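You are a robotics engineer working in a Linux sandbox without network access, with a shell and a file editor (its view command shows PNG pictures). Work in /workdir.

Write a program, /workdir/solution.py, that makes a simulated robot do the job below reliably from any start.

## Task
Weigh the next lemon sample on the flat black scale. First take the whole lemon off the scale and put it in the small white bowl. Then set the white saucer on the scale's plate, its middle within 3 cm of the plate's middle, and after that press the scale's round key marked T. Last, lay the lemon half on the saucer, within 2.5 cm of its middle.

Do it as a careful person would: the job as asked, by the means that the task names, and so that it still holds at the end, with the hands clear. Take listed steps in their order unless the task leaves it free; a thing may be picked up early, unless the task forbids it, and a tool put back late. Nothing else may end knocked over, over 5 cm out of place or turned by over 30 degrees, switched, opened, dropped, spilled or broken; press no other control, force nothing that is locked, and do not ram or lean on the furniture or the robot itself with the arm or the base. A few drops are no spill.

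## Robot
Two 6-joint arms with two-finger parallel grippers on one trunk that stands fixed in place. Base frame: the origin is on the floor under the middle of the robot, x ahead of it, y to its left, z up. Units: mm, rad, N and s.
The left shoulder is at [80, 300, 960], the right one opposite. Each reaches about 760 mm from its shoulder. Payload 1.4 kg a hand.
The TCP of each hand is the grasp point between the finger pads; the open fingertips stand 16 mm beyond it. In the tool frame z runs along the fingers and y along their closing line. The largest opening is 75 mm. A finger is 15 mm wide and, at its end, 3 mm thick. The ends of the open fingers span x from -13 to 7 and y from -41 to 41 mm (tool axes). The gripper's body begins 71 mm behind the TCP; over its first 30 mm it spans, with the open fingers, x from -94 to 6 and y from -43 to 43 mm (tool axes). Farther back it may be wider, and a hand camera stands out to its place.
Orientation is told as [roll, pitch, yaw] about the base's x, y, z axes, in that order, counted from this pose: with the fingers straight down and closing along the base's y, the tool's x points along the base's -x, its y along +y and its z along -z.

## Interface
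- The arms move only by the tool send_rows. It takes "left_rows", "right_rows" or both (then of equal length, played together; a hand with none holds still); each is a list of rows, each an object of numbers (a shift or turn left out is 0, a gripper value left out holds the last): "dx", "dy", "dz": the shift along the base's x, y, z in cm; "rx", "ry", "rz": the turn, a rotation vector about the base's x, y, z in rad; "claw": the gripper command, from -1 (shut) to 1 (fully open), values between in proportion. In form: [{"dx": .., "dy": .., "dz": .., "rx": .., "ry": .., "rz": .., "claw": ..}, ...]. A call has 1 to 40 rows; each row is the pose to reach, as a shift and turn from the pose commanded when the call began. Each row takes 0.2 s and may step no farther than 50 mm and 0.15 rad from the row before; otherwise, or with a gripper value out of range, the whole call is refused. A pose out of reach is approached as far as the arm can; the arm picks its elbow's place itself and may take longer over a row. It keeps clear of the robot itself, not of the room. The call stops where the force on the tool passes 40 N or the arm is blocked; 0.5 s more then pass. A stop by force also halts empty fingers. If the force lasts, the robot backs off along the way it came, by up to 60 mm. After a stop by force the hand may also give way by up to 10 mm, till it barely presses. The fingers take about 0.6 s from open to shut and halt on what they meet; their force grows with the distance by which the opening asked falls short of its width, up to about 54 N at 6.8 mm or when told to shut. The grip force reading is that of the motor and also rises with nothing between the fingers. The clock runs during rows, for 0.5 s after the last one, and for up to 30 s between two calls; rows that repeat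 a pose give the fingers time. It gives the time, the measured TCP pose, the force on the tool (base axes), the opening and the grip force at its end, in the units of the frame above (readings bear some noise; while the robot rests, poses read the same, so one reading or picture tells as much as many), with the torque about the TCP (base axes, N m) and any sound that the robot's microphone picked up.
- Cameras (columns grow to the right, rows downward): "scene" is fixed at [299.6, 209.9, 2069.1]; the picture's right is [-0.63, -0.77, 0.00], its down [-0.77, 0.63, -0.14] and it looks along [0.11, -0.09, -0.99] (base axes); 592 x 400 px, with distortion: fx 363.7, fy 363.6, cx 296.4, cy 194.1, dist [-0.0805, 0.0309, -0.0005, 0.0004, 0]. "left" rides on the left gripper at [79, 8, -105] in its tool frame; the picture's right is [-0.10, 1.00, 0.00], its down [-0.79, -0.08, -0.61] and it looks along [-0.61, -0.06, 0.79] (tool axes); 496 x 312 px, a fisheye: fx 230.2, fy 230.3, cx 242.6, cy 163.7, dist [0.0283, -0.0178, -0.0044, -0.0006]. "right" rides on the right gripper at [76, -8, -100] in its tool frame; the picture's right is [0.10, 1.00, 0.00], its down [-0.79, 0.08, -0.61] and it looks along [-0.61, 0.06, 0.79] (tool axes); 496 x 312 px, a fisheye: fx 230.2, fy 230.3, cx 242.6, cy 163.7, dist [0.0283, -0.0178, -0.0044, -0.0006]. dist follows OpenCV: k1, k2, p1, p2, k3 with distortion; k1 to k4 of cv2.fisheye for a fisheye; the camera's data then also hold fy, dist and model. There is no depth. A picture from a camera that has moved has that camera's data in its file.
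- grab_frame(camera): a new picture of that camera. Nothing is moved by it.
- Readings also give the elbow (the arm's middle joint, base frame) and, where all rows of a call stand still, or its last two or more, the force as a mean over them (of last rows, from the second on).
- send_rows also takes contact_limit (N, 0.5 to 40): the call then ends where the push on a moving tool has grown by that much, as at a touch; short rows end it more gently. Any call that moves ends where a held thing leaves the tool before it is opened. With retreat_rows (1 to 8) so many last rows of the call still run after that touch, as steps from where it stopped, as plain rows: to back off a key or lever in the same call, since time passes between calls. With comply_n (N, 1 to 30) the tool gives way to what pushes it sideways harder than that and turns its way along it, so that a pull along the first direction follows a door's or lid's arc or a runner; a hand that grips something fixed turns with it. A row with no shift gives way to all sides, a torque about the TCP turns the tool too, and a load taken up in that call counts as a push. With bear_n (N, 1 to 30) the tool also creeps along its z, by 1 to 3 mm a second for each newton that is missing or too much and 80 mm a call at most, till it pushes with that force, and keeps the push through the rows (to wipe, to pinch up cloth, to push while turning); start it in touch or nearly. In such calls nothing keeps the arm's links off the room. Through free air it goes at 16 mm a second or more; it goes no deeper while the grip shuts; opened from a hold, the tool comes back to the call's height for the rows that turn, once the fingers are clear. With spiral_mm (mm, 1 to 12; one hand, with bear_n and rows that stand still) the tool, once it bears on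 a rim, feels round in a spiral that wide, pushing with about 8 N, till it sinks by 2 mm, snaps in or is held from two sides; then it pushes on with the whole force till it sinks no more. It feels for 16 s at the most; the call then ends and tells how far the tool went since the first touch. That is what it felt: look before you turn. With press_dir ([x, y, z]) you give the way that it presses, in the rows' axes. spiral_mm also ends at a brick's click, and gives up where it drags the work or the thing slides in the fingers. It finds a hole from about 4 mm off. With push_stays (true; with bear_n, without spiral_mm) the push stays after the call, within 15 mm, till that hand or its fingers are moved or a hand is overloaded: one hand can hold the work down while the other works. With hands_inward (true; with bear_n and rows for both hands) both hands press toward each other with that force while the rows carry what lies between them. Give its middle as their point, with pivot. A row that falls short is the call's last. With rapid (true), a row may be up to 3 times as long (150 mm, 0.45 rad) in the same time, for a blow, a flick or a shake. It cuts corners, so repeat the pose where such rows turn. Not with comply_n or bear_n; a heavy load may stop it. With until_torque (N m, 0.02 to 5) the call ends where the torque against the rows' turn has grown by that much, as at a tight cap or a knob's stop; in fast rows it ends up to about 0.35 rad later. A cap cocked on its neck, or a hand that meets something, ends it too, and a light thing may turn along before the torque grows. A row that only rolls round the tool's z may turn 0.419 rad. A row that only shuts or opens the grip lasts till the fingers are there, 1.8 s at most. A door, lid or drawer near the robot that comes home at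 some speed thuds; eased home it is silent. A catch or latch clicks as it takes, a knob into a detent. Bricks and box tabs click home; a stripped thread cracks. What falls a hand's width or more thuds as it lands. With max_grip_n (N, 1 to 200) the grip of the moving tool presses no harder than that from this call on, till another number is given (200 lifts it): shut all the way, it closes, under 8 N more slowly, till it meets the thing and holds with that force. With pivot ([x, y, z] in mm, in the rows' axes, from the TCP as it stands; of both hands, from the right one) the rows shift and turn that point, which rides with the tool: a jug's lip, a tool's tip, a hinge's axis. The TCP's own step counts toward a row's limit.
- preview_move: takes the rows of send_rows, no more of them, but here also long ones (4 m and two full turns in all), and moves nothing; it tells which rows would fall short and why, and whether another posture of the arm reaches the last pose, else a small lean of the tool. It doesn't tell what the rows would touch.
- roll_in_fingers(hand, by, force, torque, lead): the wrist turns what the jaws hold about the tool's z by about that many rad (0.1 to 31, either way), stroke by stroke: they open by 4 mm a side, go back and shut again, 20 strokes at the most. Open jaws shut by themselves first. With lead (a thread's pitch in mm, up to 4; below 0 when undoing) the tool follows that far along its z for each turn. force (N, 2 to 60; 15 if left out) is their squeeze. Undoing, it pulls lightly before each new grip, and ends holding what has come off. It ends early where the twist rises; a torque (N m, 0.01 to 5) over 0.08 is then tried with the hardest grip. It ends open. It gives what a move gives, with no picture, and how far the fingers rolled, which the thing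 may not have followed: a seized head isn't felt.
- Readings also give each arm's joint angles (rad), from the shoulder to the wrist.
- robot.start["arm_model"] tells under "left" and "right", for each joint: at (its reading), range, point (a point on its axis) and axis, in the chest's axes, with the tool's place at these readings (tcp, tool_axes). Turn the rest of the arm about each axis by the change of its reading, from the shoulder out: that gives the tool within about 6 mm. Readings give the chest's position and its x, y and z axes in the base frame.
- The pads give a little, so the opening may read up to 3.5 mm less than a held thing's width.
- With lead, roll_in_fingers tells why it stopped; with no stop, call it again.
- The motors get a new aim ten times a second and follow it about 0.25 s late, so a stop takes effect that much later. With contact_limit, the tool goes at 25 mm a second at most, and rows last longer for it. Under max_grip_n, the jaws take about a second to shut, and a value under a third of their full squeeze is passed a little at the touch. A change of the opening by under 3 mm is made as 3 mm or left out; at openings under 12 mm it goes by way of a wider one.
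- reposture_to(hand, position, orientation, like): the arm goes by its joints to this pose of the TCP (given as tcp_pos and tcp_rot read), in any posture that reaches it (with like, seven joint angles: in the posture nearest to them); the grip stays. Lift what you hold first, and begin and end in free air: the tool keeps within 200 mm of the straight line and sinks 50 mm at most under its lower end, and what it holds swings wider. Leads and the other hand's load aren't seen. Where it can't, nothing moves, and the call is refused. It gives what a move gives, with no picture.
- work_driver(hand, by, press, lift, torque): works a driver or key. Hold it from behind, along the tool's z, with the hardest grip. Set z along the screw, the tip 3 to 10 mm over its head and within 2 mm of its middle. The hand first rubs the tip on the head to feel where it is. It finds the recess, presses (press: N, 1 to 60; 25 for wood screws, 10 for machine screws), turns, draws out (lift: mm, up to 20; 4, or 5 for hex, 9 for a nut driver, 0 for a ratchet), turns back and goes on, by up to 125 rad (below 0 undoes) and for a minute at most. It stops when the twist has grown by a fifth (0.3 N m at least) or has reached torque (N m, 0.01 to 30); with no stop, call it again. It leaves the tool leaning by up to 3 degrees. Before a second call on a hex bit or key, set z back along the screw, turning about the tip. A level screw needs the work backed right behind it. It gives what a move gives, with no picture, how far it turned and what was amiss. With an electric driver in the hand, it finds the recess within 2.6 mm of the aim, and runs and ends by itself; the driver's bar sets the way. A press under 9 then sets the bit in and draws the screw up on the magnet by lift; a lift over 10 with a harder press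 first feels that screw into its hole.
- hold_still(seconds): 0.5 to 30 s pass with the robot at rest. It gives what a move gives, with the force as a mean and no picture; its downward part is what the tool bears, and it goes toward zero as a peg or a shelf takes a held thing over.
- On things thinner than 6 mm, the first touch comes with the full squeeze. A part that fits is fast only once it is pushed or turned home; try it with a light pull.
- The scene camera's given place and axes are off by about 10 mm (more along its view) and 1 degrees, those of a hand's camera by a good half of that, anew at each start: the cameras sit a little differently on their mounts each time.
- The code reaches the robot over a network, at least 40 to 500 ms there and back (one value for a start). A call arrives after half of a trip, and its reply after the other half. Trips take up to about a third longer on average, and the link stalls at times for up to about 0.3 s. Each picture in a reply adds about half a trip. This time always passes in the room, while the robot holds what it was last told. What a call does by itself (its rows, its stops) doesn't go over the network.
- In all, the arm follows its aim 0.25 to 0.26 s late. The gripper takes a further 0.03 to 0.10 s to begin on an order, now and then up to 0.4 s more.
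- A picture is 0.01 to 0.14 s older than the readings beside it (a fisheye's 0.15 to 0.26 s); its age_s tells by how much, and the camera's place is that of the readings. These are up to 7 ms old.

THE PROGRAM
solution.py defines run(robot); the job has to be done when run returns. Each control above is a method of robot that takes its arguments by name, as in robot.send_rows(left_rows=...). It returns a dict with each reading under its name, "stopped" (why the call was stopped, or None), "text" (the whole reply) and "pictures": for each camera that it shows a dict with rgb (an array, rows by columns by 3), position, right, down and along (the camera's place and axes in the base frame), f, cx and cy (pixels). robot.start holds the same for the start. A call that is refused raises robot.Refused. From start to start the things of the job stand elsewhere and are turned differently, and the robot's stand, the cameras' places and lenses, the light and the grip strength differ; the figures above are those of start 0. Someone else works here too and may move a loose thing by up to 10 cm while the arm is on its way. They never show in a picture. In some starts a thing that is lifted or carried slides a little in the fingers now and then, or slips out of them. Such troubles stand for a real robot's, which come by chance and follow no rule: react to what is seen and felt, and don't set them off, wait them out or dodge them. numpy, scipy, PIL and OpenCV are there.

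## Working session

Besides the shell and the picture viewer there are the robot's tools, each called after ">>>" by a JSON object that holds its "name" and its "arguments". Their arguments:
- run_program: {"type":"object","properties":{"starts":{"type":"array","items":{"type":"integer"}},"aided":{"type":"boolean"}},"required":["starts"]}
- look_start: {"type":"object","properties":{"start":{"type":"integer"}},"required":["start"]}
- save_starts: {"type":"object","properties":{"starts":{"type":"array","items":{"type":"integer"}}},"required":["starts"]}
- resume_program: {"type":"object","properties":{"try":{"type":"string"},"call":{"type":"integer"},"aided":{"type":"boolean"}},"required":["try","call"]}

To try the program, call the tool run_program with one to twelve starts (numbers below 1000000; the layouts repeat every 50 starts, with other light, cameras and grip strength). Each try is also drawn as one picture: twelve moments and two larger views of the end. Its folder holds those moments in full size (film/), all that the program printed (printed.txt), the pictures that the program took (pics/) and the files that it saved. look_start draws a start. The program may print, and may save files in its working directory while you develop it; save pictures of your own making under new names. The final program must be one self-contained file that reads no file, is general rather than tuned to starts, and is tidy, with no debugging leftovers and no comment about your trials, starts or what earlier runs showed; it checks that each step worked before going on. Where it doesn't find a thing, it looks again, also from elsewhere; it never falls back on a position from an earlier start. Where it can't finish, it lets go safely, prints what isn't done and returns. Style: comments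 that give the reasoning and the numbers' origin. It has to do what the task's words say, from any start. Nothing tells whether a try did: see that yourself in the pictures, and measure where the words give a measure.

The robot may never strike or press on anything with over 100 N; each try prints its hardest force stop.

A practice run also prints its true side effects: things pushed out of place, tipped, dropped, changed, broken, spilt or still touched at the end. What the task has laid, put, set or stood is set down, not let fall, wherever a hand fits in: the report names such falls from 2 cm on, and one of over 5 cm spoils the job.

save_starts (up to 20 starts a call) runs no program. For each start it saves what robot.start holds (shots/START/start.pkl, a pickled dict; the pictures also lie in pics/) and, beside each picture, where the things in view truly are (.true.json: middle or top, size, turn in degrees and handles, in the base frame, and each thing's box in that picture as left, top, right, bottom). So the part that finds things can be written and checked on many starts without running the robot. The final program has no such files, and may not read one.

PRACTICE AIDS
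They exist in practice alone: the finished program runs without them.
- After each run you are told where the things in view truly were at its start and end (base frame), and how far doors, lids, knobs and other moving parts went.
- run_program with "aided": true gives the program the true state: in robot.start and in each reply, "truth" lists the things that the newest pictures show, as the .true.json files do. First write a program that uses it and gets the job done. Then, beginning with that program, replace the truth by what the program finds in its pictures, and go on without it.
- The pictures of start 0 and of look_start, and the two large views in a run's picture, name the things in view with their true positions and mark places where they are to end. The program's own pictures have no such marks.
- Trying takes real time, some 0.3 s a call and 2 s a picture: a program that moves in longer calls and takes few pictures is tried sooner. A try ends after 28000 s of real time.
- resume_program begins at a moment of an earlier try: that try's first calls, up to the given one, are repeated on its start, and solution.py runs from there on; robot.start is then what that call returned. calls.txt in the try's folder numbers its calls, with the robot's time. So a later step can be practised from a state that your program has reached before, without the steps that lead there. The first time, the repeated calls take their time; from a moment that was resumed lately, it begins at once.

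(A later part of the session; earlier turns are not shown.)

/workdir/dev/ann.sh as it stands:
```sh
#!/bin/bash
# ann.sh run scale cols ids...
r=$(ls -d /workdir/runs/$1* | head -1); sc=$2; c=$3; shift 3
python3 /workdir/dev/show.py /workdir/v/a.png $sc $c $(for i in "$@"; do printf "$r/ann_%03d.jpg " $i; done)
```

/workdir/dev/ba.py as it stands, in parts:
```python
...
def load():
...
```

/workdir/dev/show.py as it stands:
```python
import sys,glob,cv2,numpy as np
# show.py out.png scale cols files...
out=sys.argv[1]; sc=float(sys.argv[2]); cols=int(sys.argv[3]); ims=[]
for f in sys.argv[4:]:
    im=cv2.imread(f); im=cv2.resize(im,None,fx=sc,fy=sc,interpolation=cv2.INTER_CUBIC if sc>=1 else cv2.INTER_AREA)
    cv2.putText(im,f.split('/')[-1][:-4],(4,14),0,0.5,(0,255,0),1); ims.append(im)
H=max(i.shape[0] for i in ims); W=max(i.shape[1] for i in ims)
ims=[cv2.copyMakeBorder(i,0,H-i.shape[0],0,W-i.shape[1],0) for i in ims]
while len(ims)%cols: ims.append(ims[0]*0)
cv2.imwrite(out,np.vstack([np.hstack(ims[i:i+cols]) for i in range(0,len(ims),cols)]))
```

```bash
cd /workdir && ls runs && cat runs/*start8/trace.txt | cut -c1-230
```

```text
004_start0
005_start16
005_start23
005_start8
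006_start8
007_start0
008_start0
008_start3
008_start8
[  0.0] PREPARE  
[  0.0]   search scene saucer True [533.1 235.1 929.6]
[  0.0]   search scene bowl True [ 648.6 -278.6  929.9]
[  0.0]   search scene lemon True [590.6   5.9 960.4]
[  0.0]   search scene half True [ 533.1 -223.9  924.2]
[  0.0]   search scene scale True [488.1  12.1 938. ]
[  0.0]   view 0 scene saucer:s(100,100)[-8.2 10.2  8.7] bowl:s(100,100)[-6.6 11.6 10.6] lemon:s(100,98)[-5.4 14.7 -5. ] half:s(100,100)[-4.8 11.   3.8] scale:s(100,100)[-5.8 12.1  0. ]
[  7.7]   glide left [ 305.2  301.3 1010. ] err [-0.8 -0.1 -1.4] [0.  0.3 0.1] F [-3.1, 0.8, -2.1]
[ 10.4]   travel left [ 260.  300. 1040.] err [ 0.5 -0.7  3.2]
[ 15.9]   glide right [ 307.7 -301.1 1010. ] err [-0.3  0.  -1.3] [-0.   0.2 -0. ] F [-2.8, 0.1, -1.9]
[ 18.6]   travel right [ 260. -300. 1040.] err [-0.7  0.8  1.5]
[ 23.1]   travel left [ 325.5  121.4 1115. ] err [ 0.9  0.4 -4.1]
[ 23.1]   calibrate left True support 0.91 [ 2.2 -5.1 -1.5]
[ 23.1]   view 1 left saucer:s(54,100)[-1.4  5.7  1.5] bowl:s(91,98)[-2.   7.2  2.9] lemon:s(100,96)[-1.9  6.2  0.8] half:s(100,100)[-1.3  6.2 -0. ] scale:s(100,100)[-1.   5.8  0. ]
[ 28.0]   travel left [ 260.  300. 1040.] err [1.  0.4 0.2]
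[ 32.5]   travel right [ 321.4 -115.4 1115. ] err [ 0.9  0.1 -3.7]
[ 32.5]   calibrate right True support 0.83 [-3.   0.1  4.4]
[ 32.5]   view 2 right saucer:s(100,100)[-0.5  5.4  0.4] bowl:s(100,98)[0.3 6.  1.6] lemon:s(100,88)[-0.6  6.   0.2] half:s(100,100)[0.8 5.4 0.3] scale:s(100,100)[0.4 4.8 0. ]
[ 37.2]   travel right [ 260. -300. 1040.] err [1.8 1.1 0.4]
[ 37.2] SURVEY  
[ 37.2]   view 3 scene saucer:s(100,100)[-0.4  5.4  0.5] bowl:s(100,100)[-0.   6.2  2. ] lemon:s(100,98)[-0.7  5.5  0.5] half:s(100,100)[0.8 5.6 0.3] scale:s(100,98)[0.3 4.8 0. ]
[ 37.2] PICK RIGHT LEMON c1.1 [594.   -8.3 968.4] tilt48 side30 roll-55 bend0.55
[ 45.9]   travel right [ 567.3  -69.7 1028.7] err [ 1.  -2.7  5.1]
[ 45.9]   view 4 right saucer:s(73,93)[-0.3  4.8  0.5] bowl:h lemon:s(100,100)[-1.2  5.2  0.4] half:h scale:s(100,71)[0.3 4.3 0. ]
[ 49.3]   glide right [581.6 -35.9 995.2] err [-2.6 -2.1 -5.1] [-0.4  0.6 -0.3] F [-5.2, -1.8, -0.5]
[ 49.3]   view 5 right saucer:s(30,100)[-0.6  4.8  0.5] bowl:h lemon:s(100,96)[-1.7  5.1  0.3] half:h scale:s(100,98)[0.1 4.3 0. ]
[ 57.0]   glide right [589.2 -17.6 976.9] err [-4.2 -1.5 -3.9] [-0.7  0.8  0.1] F [3.4, 1.1, 1.5]
[ 57.0]   view 6 right saucer:h(21,100) bowl:h lemon:s(93,92)[-1.6  5.6  0.2] half:h scale:s(100,98)[-0.1  4.4  0. ]
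[ 61.0]   glide right [594.6  -4.9 964.8] err [-0.4  0.5  0.8] [-0.1  0.1  0. ] F [3.3, 0.5, 1.1]
[ 61.0]   view 7 right saucer:h bowl:h lemon:s(100,88)[-1.9  5.9  0.1] half:h scale:s(100,88)[-0.   4.4  0. ]
[ 63.5]   fingers right 0 -> 52.4 force 22.6
[ 71.7]   glide right [ 593.6   -4.9 1014.3] err [-1.3 -0.7  7.1] [ 0.3 -0.1  0.2] F [-2.4, -1.2, -2.1]
[ 71.7]   view 8 right saucer:s(66,97)[-0.6  5.   0.5] bowl:h lemon:s(57,81)[-0.6  4.1  0.9] half:h scale:s(100,100)[-0.3  4.3  0. ]
[ 71.7]      in hand lemon [-2.5 -0.3 -0.2] axis [-73.   12.   67.3] tilt 87.3
[ 71.7] PUT RIGHT LEMON 
[ 71.7]   plan put c1.6 [ 649.1 -284.8  964.9] tilt42 side12 roll-7 bend0.64 
[ 79.4]   travel right [ 649.1 -284.8 1014.9] err [ 0.5  0.5 -6. ]
[ 79.4]   view 9 right saucer:h bowl:s(89,96)[-0.8  4.2  0.6] lemon:s(57,97)[1.3 5.  0. ] half:h scale:h
[ 79.4]      in hand lemon [-3.1 -0.3  0.4] axis [-72.7  12.2  67.5] tilt 87.9
[ 79.4]   plan put c1.7 [ 648.3 -286.8  964.3] tilt42 side12 roll-7 bend0.65 
[ 81.4]   glide right [ 648.3 -286.8 1014.3] err [-0.1  0.2 -8.6] [0.3 0.9 0.2] F [8.0, 0.3, 1.2]
[ 81.4]   view 10 right saucer:h bowl:s(84,100)[-0.3  3.8  0.7] lemon:s(59,94)[1.1 3.9 0.1] half:h scale:h
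[ 81.4]      in hand lemon [-3.5  0.2  0.7] axis [-72.3  12.5  67.9] tilt 88.7
[ 81.4]   plan put c1.8 [ 648.4 -287.8  964.4] tilt42 side11 roll-8 bend0.65 
[ 84.2]   glide right [ 648.4 -287.8  974.4] err [ 0.3 -0.8  1.3] [ 0.  -0.3 -0. ] F [-3.1, 0.1, -1.5]
[ 84.2]   view 11 right saucer:h bowl:s(71,92)[-1.3  5.3  0.4] lemon:s(59,94)[1.6 6.4 0.2] half:s(30,100)[-0.2  5.1 -0.3] scale:h
[ 84.2]      in hand lemon [-4.3  0.4  1.3] axis [-72.6  12.2  67.6] tilt 90.5
[ 84.2]   plan put c2.0 [ 646.6 -286.8  963.9] tilt42 side11 roll-8 bend0.67 
[ 84.2] LET_GO RIGHT LEMON 
[ 88.5]   fingers right 66 -> 66.4 force 0.0
[ 91.8]   glide right [ 624.2 -293.  1016. ] err [-0.2  0.  -2.1] [0.3 0.2 0.1] F [-0.8, 0.4, -2.7]
[ 97.5]   travel right [ 260. -300. 1040.] err [-0.5 -0.6  4.1]
[ 97.5] SURVEY  
[ 97.5]   view 12 scene saucer:s(100,100)[-0.9  5.6  0.7] bowl:s(98,100)[-0.4  7.1  0.8] lemon:s(100,98)[ 1.2  7.1 -1.1] half:s(100,100)[ 0.5  6.2 -0.3] scale:s(100,98)[-0.1  5.2  0. ]
[ 97.5] PICK LEFT SAUCER c0.3 [468.4 228.7 943.5] tilt66 side2 roll-92 bend2.36
[105.5]   travel left [386.2 229.9 980.1] err [ 0.6 -1.1  1.8]
[105.5]   view 13 left saucer:s(100,100)[-1.1  5.6  0.7] bowl:h lemon:h half:h scale:h
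[109.1]   glide left [427.  229.2 961.5] err [-1.1  0.1 -0.6] [0.  0.4 0.1] F [-3.4, -0.5, 0.4]
[109.1]   view 14 left saucer:s(91,100)[-1.   6.   0.7] bowl:h lemon:h half:h scale:h
[111.8]   glide left [451.7 229.4 950.6] err [-0.3  0.   0.7] [ 0.1 -0.5 -0. ] F [-3.5, -0.1, 1.7]
[111.8]   view 15 left saucer:s(89,100)[-0.9  5.8  0.7] bowl:h lemon:h half:h scale:h
[114.1]   glide left [468.3 228.9 943.3] err [-0.3 -0.9 -0.6] [ 0.1  0.  -0.1] F [-2.7, -0.2, 1.7]
[114.1]   view 16 left saucer:s(88,94)[-0.8  5.7  0.7] bowl:h lemon:h half:h scale:h
[116.0]   fingers left 0 -> 1.4 force 50.4
[119.9]   glide left [468.1 228.1 963.2] err [-1.7 -1.  -3.1] [ 0.3  0.8 -0.3] F [0.1, 1.4, -3.9]
[119.9]   view 17 left saucer:s(73,98)[-2.5  4.1  1.9] bowl:h lemon:h half:h scale:h
[119.9]      in hand saucer [ -2.7 -11.1  73.7] axis [  2.  -92.3 -38.5] tilt 2.2
[119.9] PUT LEFT SAUCER 
[119.9]   plan put c0.1 [529.7  28.7 958.9] tilt66 side3 roll-92 bend1.79 
[124.5]   travel left [529.7  28.7 980.9] err [0.7 1.7 0.5]
[124.5]   view 18 left saucer:s(73,98)[-1.9  4.9  1.9] bowl:h lemon:h half:h scale:s(100,100)[-0.1  4.   0. ]
[124.5]      in hand saucer [ -2.4 -10.8  73.7] axis [  1.6 -92.4 -38.2] tilt 2.1
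[124.5]   plan put c0.1 [530.   28.4 958.4] tilt66 side3 roll-93 bend1.79 
[126.5]   glide left [530.   28.4 980.4] err [ 1.5  0.1 -0.2] [-0.1 -0.1  0.1] F [-3.3, 1.7, -0.2]
[126.5]   view 19 left saucer:s(73,98)[-2.6  4.4  2.5] bowl:h lemon:h half:h scale:s(100,100)[0.2 3.9 0. ]
[126.5]      in hand saucer [ -2.3 -10.8  73.6] axis [  1.6 -92.4 -38.1] tilt 1.1
[126.5]   plan put c0.1 [530.3  28.5 958.5] tilt66 side3 roll-94 bend1.79 
[128.4]   glide left [530.3  28.5 968.5] err [-0.2  0.4  1.3] [0.1 0.1 0.1] F [-0.3, 0.9, 0.1]
[128.4]   view 20 left saucer:s(73,98)[-2.9  4.8  2.9] bowl:h lemon:h half:h scale:s(100,100)[-0.  4.  0.]
[128.4]      in hand saucer [ -2.4 -10.9  73.5] axis [  1.9 -92.4 -38.1] tilt 1.4
[128.4]   plan put c0.1 [530.1  28.6 958.3] tilt66 side3 roll-94 bend1.79 
[128.4] LET_GO LEFT SAUCER 
[133.1]   fingers left 18 -> 17.4 force 0.0
[136.3]   glide left [478.8  49.6 982.5] err [ 0.7 -0.6 -0.3] [-0.1 -0.1 -0.1] F [2.9, -1.2, -1.2]
[143.2]   travel left [ 260.  300. 1040.] err [-1.4  0.7  0.5]
[143.2] SURVEY  
[143.2]   view 21 scene saucer:s(100,100)[-1.3  5.3  0. ] bowl:s(96,100)[-1.4  6.4  1.1] lemon:s(100,96)[ 0.6  6.6 -2.3] half:s(100,100)[-0.4  5.6 -0. ] scale:s(100,98)[-0.9  4.6  0. ]
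[143.2] TARE  
[149.3]   travel right [ 493.6  -50.1 1002.8] err [ 0.7 -0.5 -4. ]
[149.3]   view 22 right saucer:s(73,100)[-1.3  5.3  0.1] bowl:s(41,91)[-1.5  6.5  0.9] lemon:h half:s(48,100)[-0.6  5.6 -0.2] scale:s(100,100)[-1.4  4.7  0. ]
[151.4]   glide right [493.  -50.  982.8] err [-1.3 -2.4 -0.9] [-0.5  0.1 -0.3] F [-4.8, -3.0, -1.6]
[151.4]   view 23 right saucer:s(59,100)[-1.4  5.3  0. ] bowl:s(41,91)[-1.6  6.5  0.9] lemon:h half:s(50,100)[-0.7  5.6 -0.2] scale:s(100,100)[-1.4  4.6  0. ]
[155.3]   glide right [493.  -50.1 965.8] err [ 1.6  0.5 -1. ] [-0.1 -0.2 -0.1] F [6.0, 2.2, 2.1]
[158.1]   !! None ['heard: click']
[158.1]   pressed F [5.6, 2.9, 5.0] tip-key [-0.6  0.2 -1.4]
[162.6]   text width 28.0
[162.6]   view 24 right scale:s(100,100)[-1.5  4.6  0. ]
[162.6]   view 25 right saucer:s(70,100)[-1.4  5.3  0. ] bowl:s(39,91)[-1.6  6.5  0.9] lemon:h half:s(45,100)[-0.7  5.7 -0.2] scale:s(100,100)[-1.4  4.6  0. ]
[165.0]   glide right [493.  -50.2 982.8] err [ 1.5 -1.6  0. ] [-0.1 -0.3 -0.3] F [-7.1, -3.8, -4.2]
[165.0]   view 26 right saucer:s(62,91)[-1.4  5.2  0.1] bowl:s(39,86)[-1.6  6.4  1. ] lemon:h half:s(45,100)[-0.7  5.6 -0.1] scale:s(100,100)[-0.8  3.9  0. ]
[169.1]   glide right [493.6 -50.9 965.8] err [ 1.4  0.1 -0.8] [ 0.  -0.4 -0.5] F [2.7, 1.5, -1.2]
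[172.3]   !! None ['heard: click']
[172.3]   pressed F [3.4, 3.1, 8.3] tip-key [ 0.2  0.  -2.9]
[177.0]   text width 27.0
[177.0]   view 27 right scale:s(100,100)[-1.  4.  0.]
[182.8]   travel right [ 260. -300. 1040.] err [0.1 0.4 1.8]
[182.8] SURVEY  
[182.8]   view 28 scene saucer:s(100,100)[-1.5  5.1  0.1] bowl:s(96,100)[-1.9  6.4  1. ] lemon:s(100,96)[ 0.4  6.6 -3.4] half:s(100,100)[-0.8  5.6 -0.1] scale:s(100,98)[-1.1  4.6  0. ]
[182.8] PICK RIGHT HALF c0.0 [ 531.3 -229.5  940. ] tilt42 side-6 roll6 bend1.52
[187.3]   travel right [ 471.1 -230.5 1006.8] err [-2.   0.7 -2.9]
[187.3]   view 29 right saucer:s(100,100)[-1.6  5.1  0.1] bowl:s(71,92)[-1.9  6.2  0.8] lemon:h(23,100) half:s(100,100)[-0.1  5.7 -0.3] scale:s(100,100)[-1.2  4.5  0. ]
[190.4]   glide right [ 501.9 -229.9  973.2] err [ 1.  -0.1  2.3] [ 0.2 -0.3  0. ] F [-2.9, 0.4, 0.3]
[190.4]   view 30 right saucer:s(100,98)[-1.6  5.1  0. ] bowl:h(70,62) lemon:h(18,100) half:s(100,100)[ 0.   4.5 -0.2] scale:s(80,100)[-1.1  4.4  0. ]
[193.0]   glide right [ 520.1 -230.8  953.2] err [-1.7  1.3 -1.8] [ 0.1 -0.   0. ] F [-3.7, -0.3, -1.0]
[193.0]   view 31 right saucer:s(100,100)[-1.6  5.1  0. ] bowl:h(38,33) lemon:h half:s(100,100)[-0.   4.1 -0.2] scale:s(46,92)[-1.1  4.4  0. ]
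[195.4]   glide right [ 532.1 -231.   939.9] err [ 0.8 -0.5  0.2] [ 0.1 -0.1 -0.1] F [-4.8, 0.0, 0.2]
[195.4]   view 32 right saucer:s(96,94)[-1.6  5.1  0. ] bowl:h(27,40) lemon:h half:s(100,100)[ 0.3  4.3 -0.2] scale:h
[198.1]   fingers right 0 -> 50.1 force 17.9
[202.0]   glide right [ 535.2 -231.7  969.5] err [-1.3 -0.4 -0.1] [-0.1  0.5 -0.1] F [-0.5, 0.1, -3.3]
[202.0]   view 33 right saucer:s(100,98)[-1.7  5.2  0. ] bowl:s(39,91)[-1.9  6.1  1. ] lemon:h half:s(75,98)[ 4.2  4.6 -0.5] scale:h
[202.0]      in hand half [ 9.6  0.1 21.3] axis [-65.2   1.4 -75.8] tilt 1.4
[202.0] PUT RIGHT HALF 
[202.0]   plan put c0.4 [591.1   1.  968.6] tilt45 side0 roll-0 bend0.62 
[207.7]   travel right [591.1   1.  996.6] err [ 1.9 -0.8  6.3]
[207.7]   view 34 right saucer:s(82,100)[-1.2  5.9  0. ] bowl:h lemon:h half:s(77,91)[ 4.5  9.8 -2.4] scale:s(34,100)[-1.1  4.5  0. ]
[207.7]      in hand half [ 8.4  0.2 22.4] axis [-64.4   1.6 -76.5] tilt 5.9
[207.7]   plan put c0.5 [590.6   0.8 968.5] tilt44 side0 roll-0 bend0.55 
[211.9]   glide right [590.6   0.8 996.5] err [ 0.3 -0.7 -3.5] [ 0.1 -0.   0.1] F [5.0, 3.0, 0.0]
[211.9]   view 35 right saucer:s(82,100)[-0.9  5.   0.1] bowl:h lemon:h half:s(77,95)[ 4.5  8.6 -1.3] scale:s(54,100)[-1.1  4.5  0. ]
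[211.9]      in hand half [ 7.9  0.2 23. ] axis [-63.4   1.7 -77.3] tilt 7.8
[211.9]   plan put c0.6 [590.3  -0.4 969. ] tilt44 side1 roll-0 bend0.56 
[215.7]   glide right [590.3  -0.4 979. ] err [-1.3 -0.1 -3.3] [-0.1  0.3  0.2] F [0.2, -0.3, 1.0]
[215.7]   view 36 right saucer:s(80,100)[-0.9  4.7  0.1] bowl:h lemon:h half:s(77,95)[ 4.4  8.8 -2.5] scale:s(71,100)[-1.1  4.5  0. ]
[215.7]      in hand half [ 7.6  0.2 23.6] axis [-62.7   1.7 -77.9] tilt 5.0
[215.7]   plan put c0.7 [589.7  -1.1 969.5] tilt44 side1 roll-0 bend0.57 
[215.7] LET_GO RIGHT HALF 
[220.1]   fingers right 68 -> 68.3 force 0.0
[223.3]   glide right [ 567.8  -14.9 1019.2] err [ 1.3 -0.1  0.9] [ 0.  0. -0.] F [-0.7, 0.9, -2.1]
[229.7]   travel right [ 260. -300. 1040.] err [-1.1  0.9  0.9]
[229.7] SURVEY  
[229.7]   view 37 scene saucer:s(100,100)[-0.2  5.4  0.1] bowl:s(96,100)[-0.8  6.6  0.8] lemon:s(100,96)[ 1.6  6.9 -4.1] half:s(100,100)[-0.1  6.2 -2.7] scale:s(100,100)[0.1 5.1 0. ]
```

```bash
cd /workdir && cat > dev/gaps.py <<'E'
import pickle,sys,glob
for r in sys.argv[1:]:
    for d in sorted(glob.glob('/workdir/runs/'+r+'*')):
        st,log=pickle.load(open(d+'/log.pkl','rb'))
        print(d)
        for h in ('left','right'):
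            print(' ',h,[(e[2][h+'_finger_gap'],e[2][h+'_grasp_force']) for e in log if e[0]=='rows' and e[2][h+'_finger_gap']<15][:40])
E
python3 dev/gaps.py 007 008; dev/ann.sh 008_start8 2 2 32 33 35 23
```

```text
/workdir/runs/007_start0
  left [(2.1, 54.2), (2.1, 54.3), (2.1, 53.5), (2.1, 53.7), (2.1, 53.6), (2.1, 54.3), (0.0, 40.9), (0.0, 40.5), (0.0, 40.9), (0.0, 40.5), (0.0, 40.9), (0.0, 40.8), (0.0, 40.3), (0.0, 40.7)]
  right []
/workdir/runs/008_start0
  left [(1.7, 54.1), (1.7, 53.4), (1.7, 53.7), (1.3, 53.8), (1.3, 54.2), (1.3, 54.0), (1.3, 54.1), (0.0, 35.0), (0.0, 35.7), (0.0, 35.0), (0.0, 35.2), (0.0, 35.5), (0.0, 35.4), (0.0, 34.9), (0.0, 35.4), (0.0, 35.5), (0.0, 35.2), (0.0, 35.7), (0.0, 35.5), (0.0, 34.9), (0.0, 34.8), (0.0, 35.8), (0.0, 35.0), (0.0, 35.2), (0.0, 34.8), (0.0, 35.5), (0.0, 35.2), (0.0, 35.2), (0.0, 34.8), (0.0, 35.2), (0.0, 42.0), (0.0, 41.5), (0.0, 41.9), (0.0, 41.7), (0.0, 41.5), (0.0, 41.7), (0.0, 41.6), (0.0, 42.0), (0.0, 41.5), (0.0, 41.6)]
  right [(0.0, 41.7), (0.0, 41.4), (0.0, 41.4), (0.0, 41.2), (0.0, 41.8), (0.0, 40.8), (0.0, 41.6), (0.0, 41.9), (0.0, 41.4), (0.0, 41.8), (0.0, 41.7), (0.0, 41.5), (0.0, 41.4), (0.0, 41.0), (0.0, 41.1), (0.0, 41.1), (0.0, 41.2), (0.0, 41.6), (0.0, 41.5), (0.0, 41.7), (0.0, 41.6), (0.0, 41.6), (0.0, 41.4), (0.0, 41.9), (0.0, 41.7), (0.0, 41.8), (0.0, 39.3), (0.0, 40.3), (0.0, 39.9), (0.0, 40.1), (0.0, 40.2), (0.0, 39.9), (0.0, 40.0), (0.0, 40.1), (0.0, 40.7)]
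/workdir/runs/008_start3
  left [(2.0, 59.0), (2.0, 59.3), (1.6, 59.6), (1.6, 59.4), (1.6, 59.1), (1.6, 59.2), (1.6, 59.1), (0.0, 45.6), (0.0, 44.7), (0.0, 45.3), (0.0, 45.2), (0.0, 45.0), (0.0, 45.8), (0.0, 45.0), (0.0, 45.0), (0.0, 44.9), (0.0, 44.9), (0.0, 45.0), (0.0, 45.5), (0.0, 45.1), (0.0, 44.9), (0.0, 45.3), (0.0, 45.5), (0.0, 45.0), (0.0, 45.1), (0.0, 45.0), (0.0, 44.9), (0.0, 45.5), (0.0, 45.6), (0.0, 45.4), (0.0, 44.9), (0.0, 44.7), (0.0, 45.8), (0.0, 45.7), (0.0, 44.8), (0.0, 44.8), (0.0, 44.9), (0.0, 44.7), (0.0, 44.8), (0.0, 44.8)]
  right [(0.0, 45.3), (0.0, 45.0), (0.0, 45.3), (0.0, 45.7), (0.0, 45.1), (0.0, 45.2), (0.0, 45.7), (0.0, 45.3), (0.0, 45.4), (0.0, 44.9), (0.0, 45.1), (0.0, 45.0), (0.0, 45.7), (0.0, 44.9), (0.0, 45.0), (0.0, 46.0), (0.0, 45.9), (0.0, 45.6), (0.0, 45.4), (0.0, 45.6), (0.0, 45.4), (0.0, 44.9), (0.0, 45.1), (0.0, 45.1), (0.0, 40.4), (0.0, 40.7), (0.0, 40.7), (0.0, 40.6), (0.0, 40.7), (0.0, 40.8), (0.0, 40.5), (0.0, 40.3), (0.0, 40.9), (0.0, 40.6), (0.0, 40.5), (0.0, 41.2), (0.0, 40.9), (0.0, 41.0), (0.0, 40.7), (0.0, 41.0)]
/workdir/runs/008_start8
  left [(1.4, 50.4), (1.4, 51.3), (1.4, 50.9), (1.4, 51.2), (1.4, 50.8), (1.4, 51.0), (1.4, 50.9)]
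  right [(0.0, 36.3), (0.0, 36.2), (0.0, 36.0), (0.0, 36.6), (0.0, 36.1), (0.0, 36.5), (0.0, 36.7), (0.0, 36.2), (0.0, 36.4), (0.0, 37.1), (0.0, 36.6), (0.0, 36.3), (0.0, 36.0)]
```

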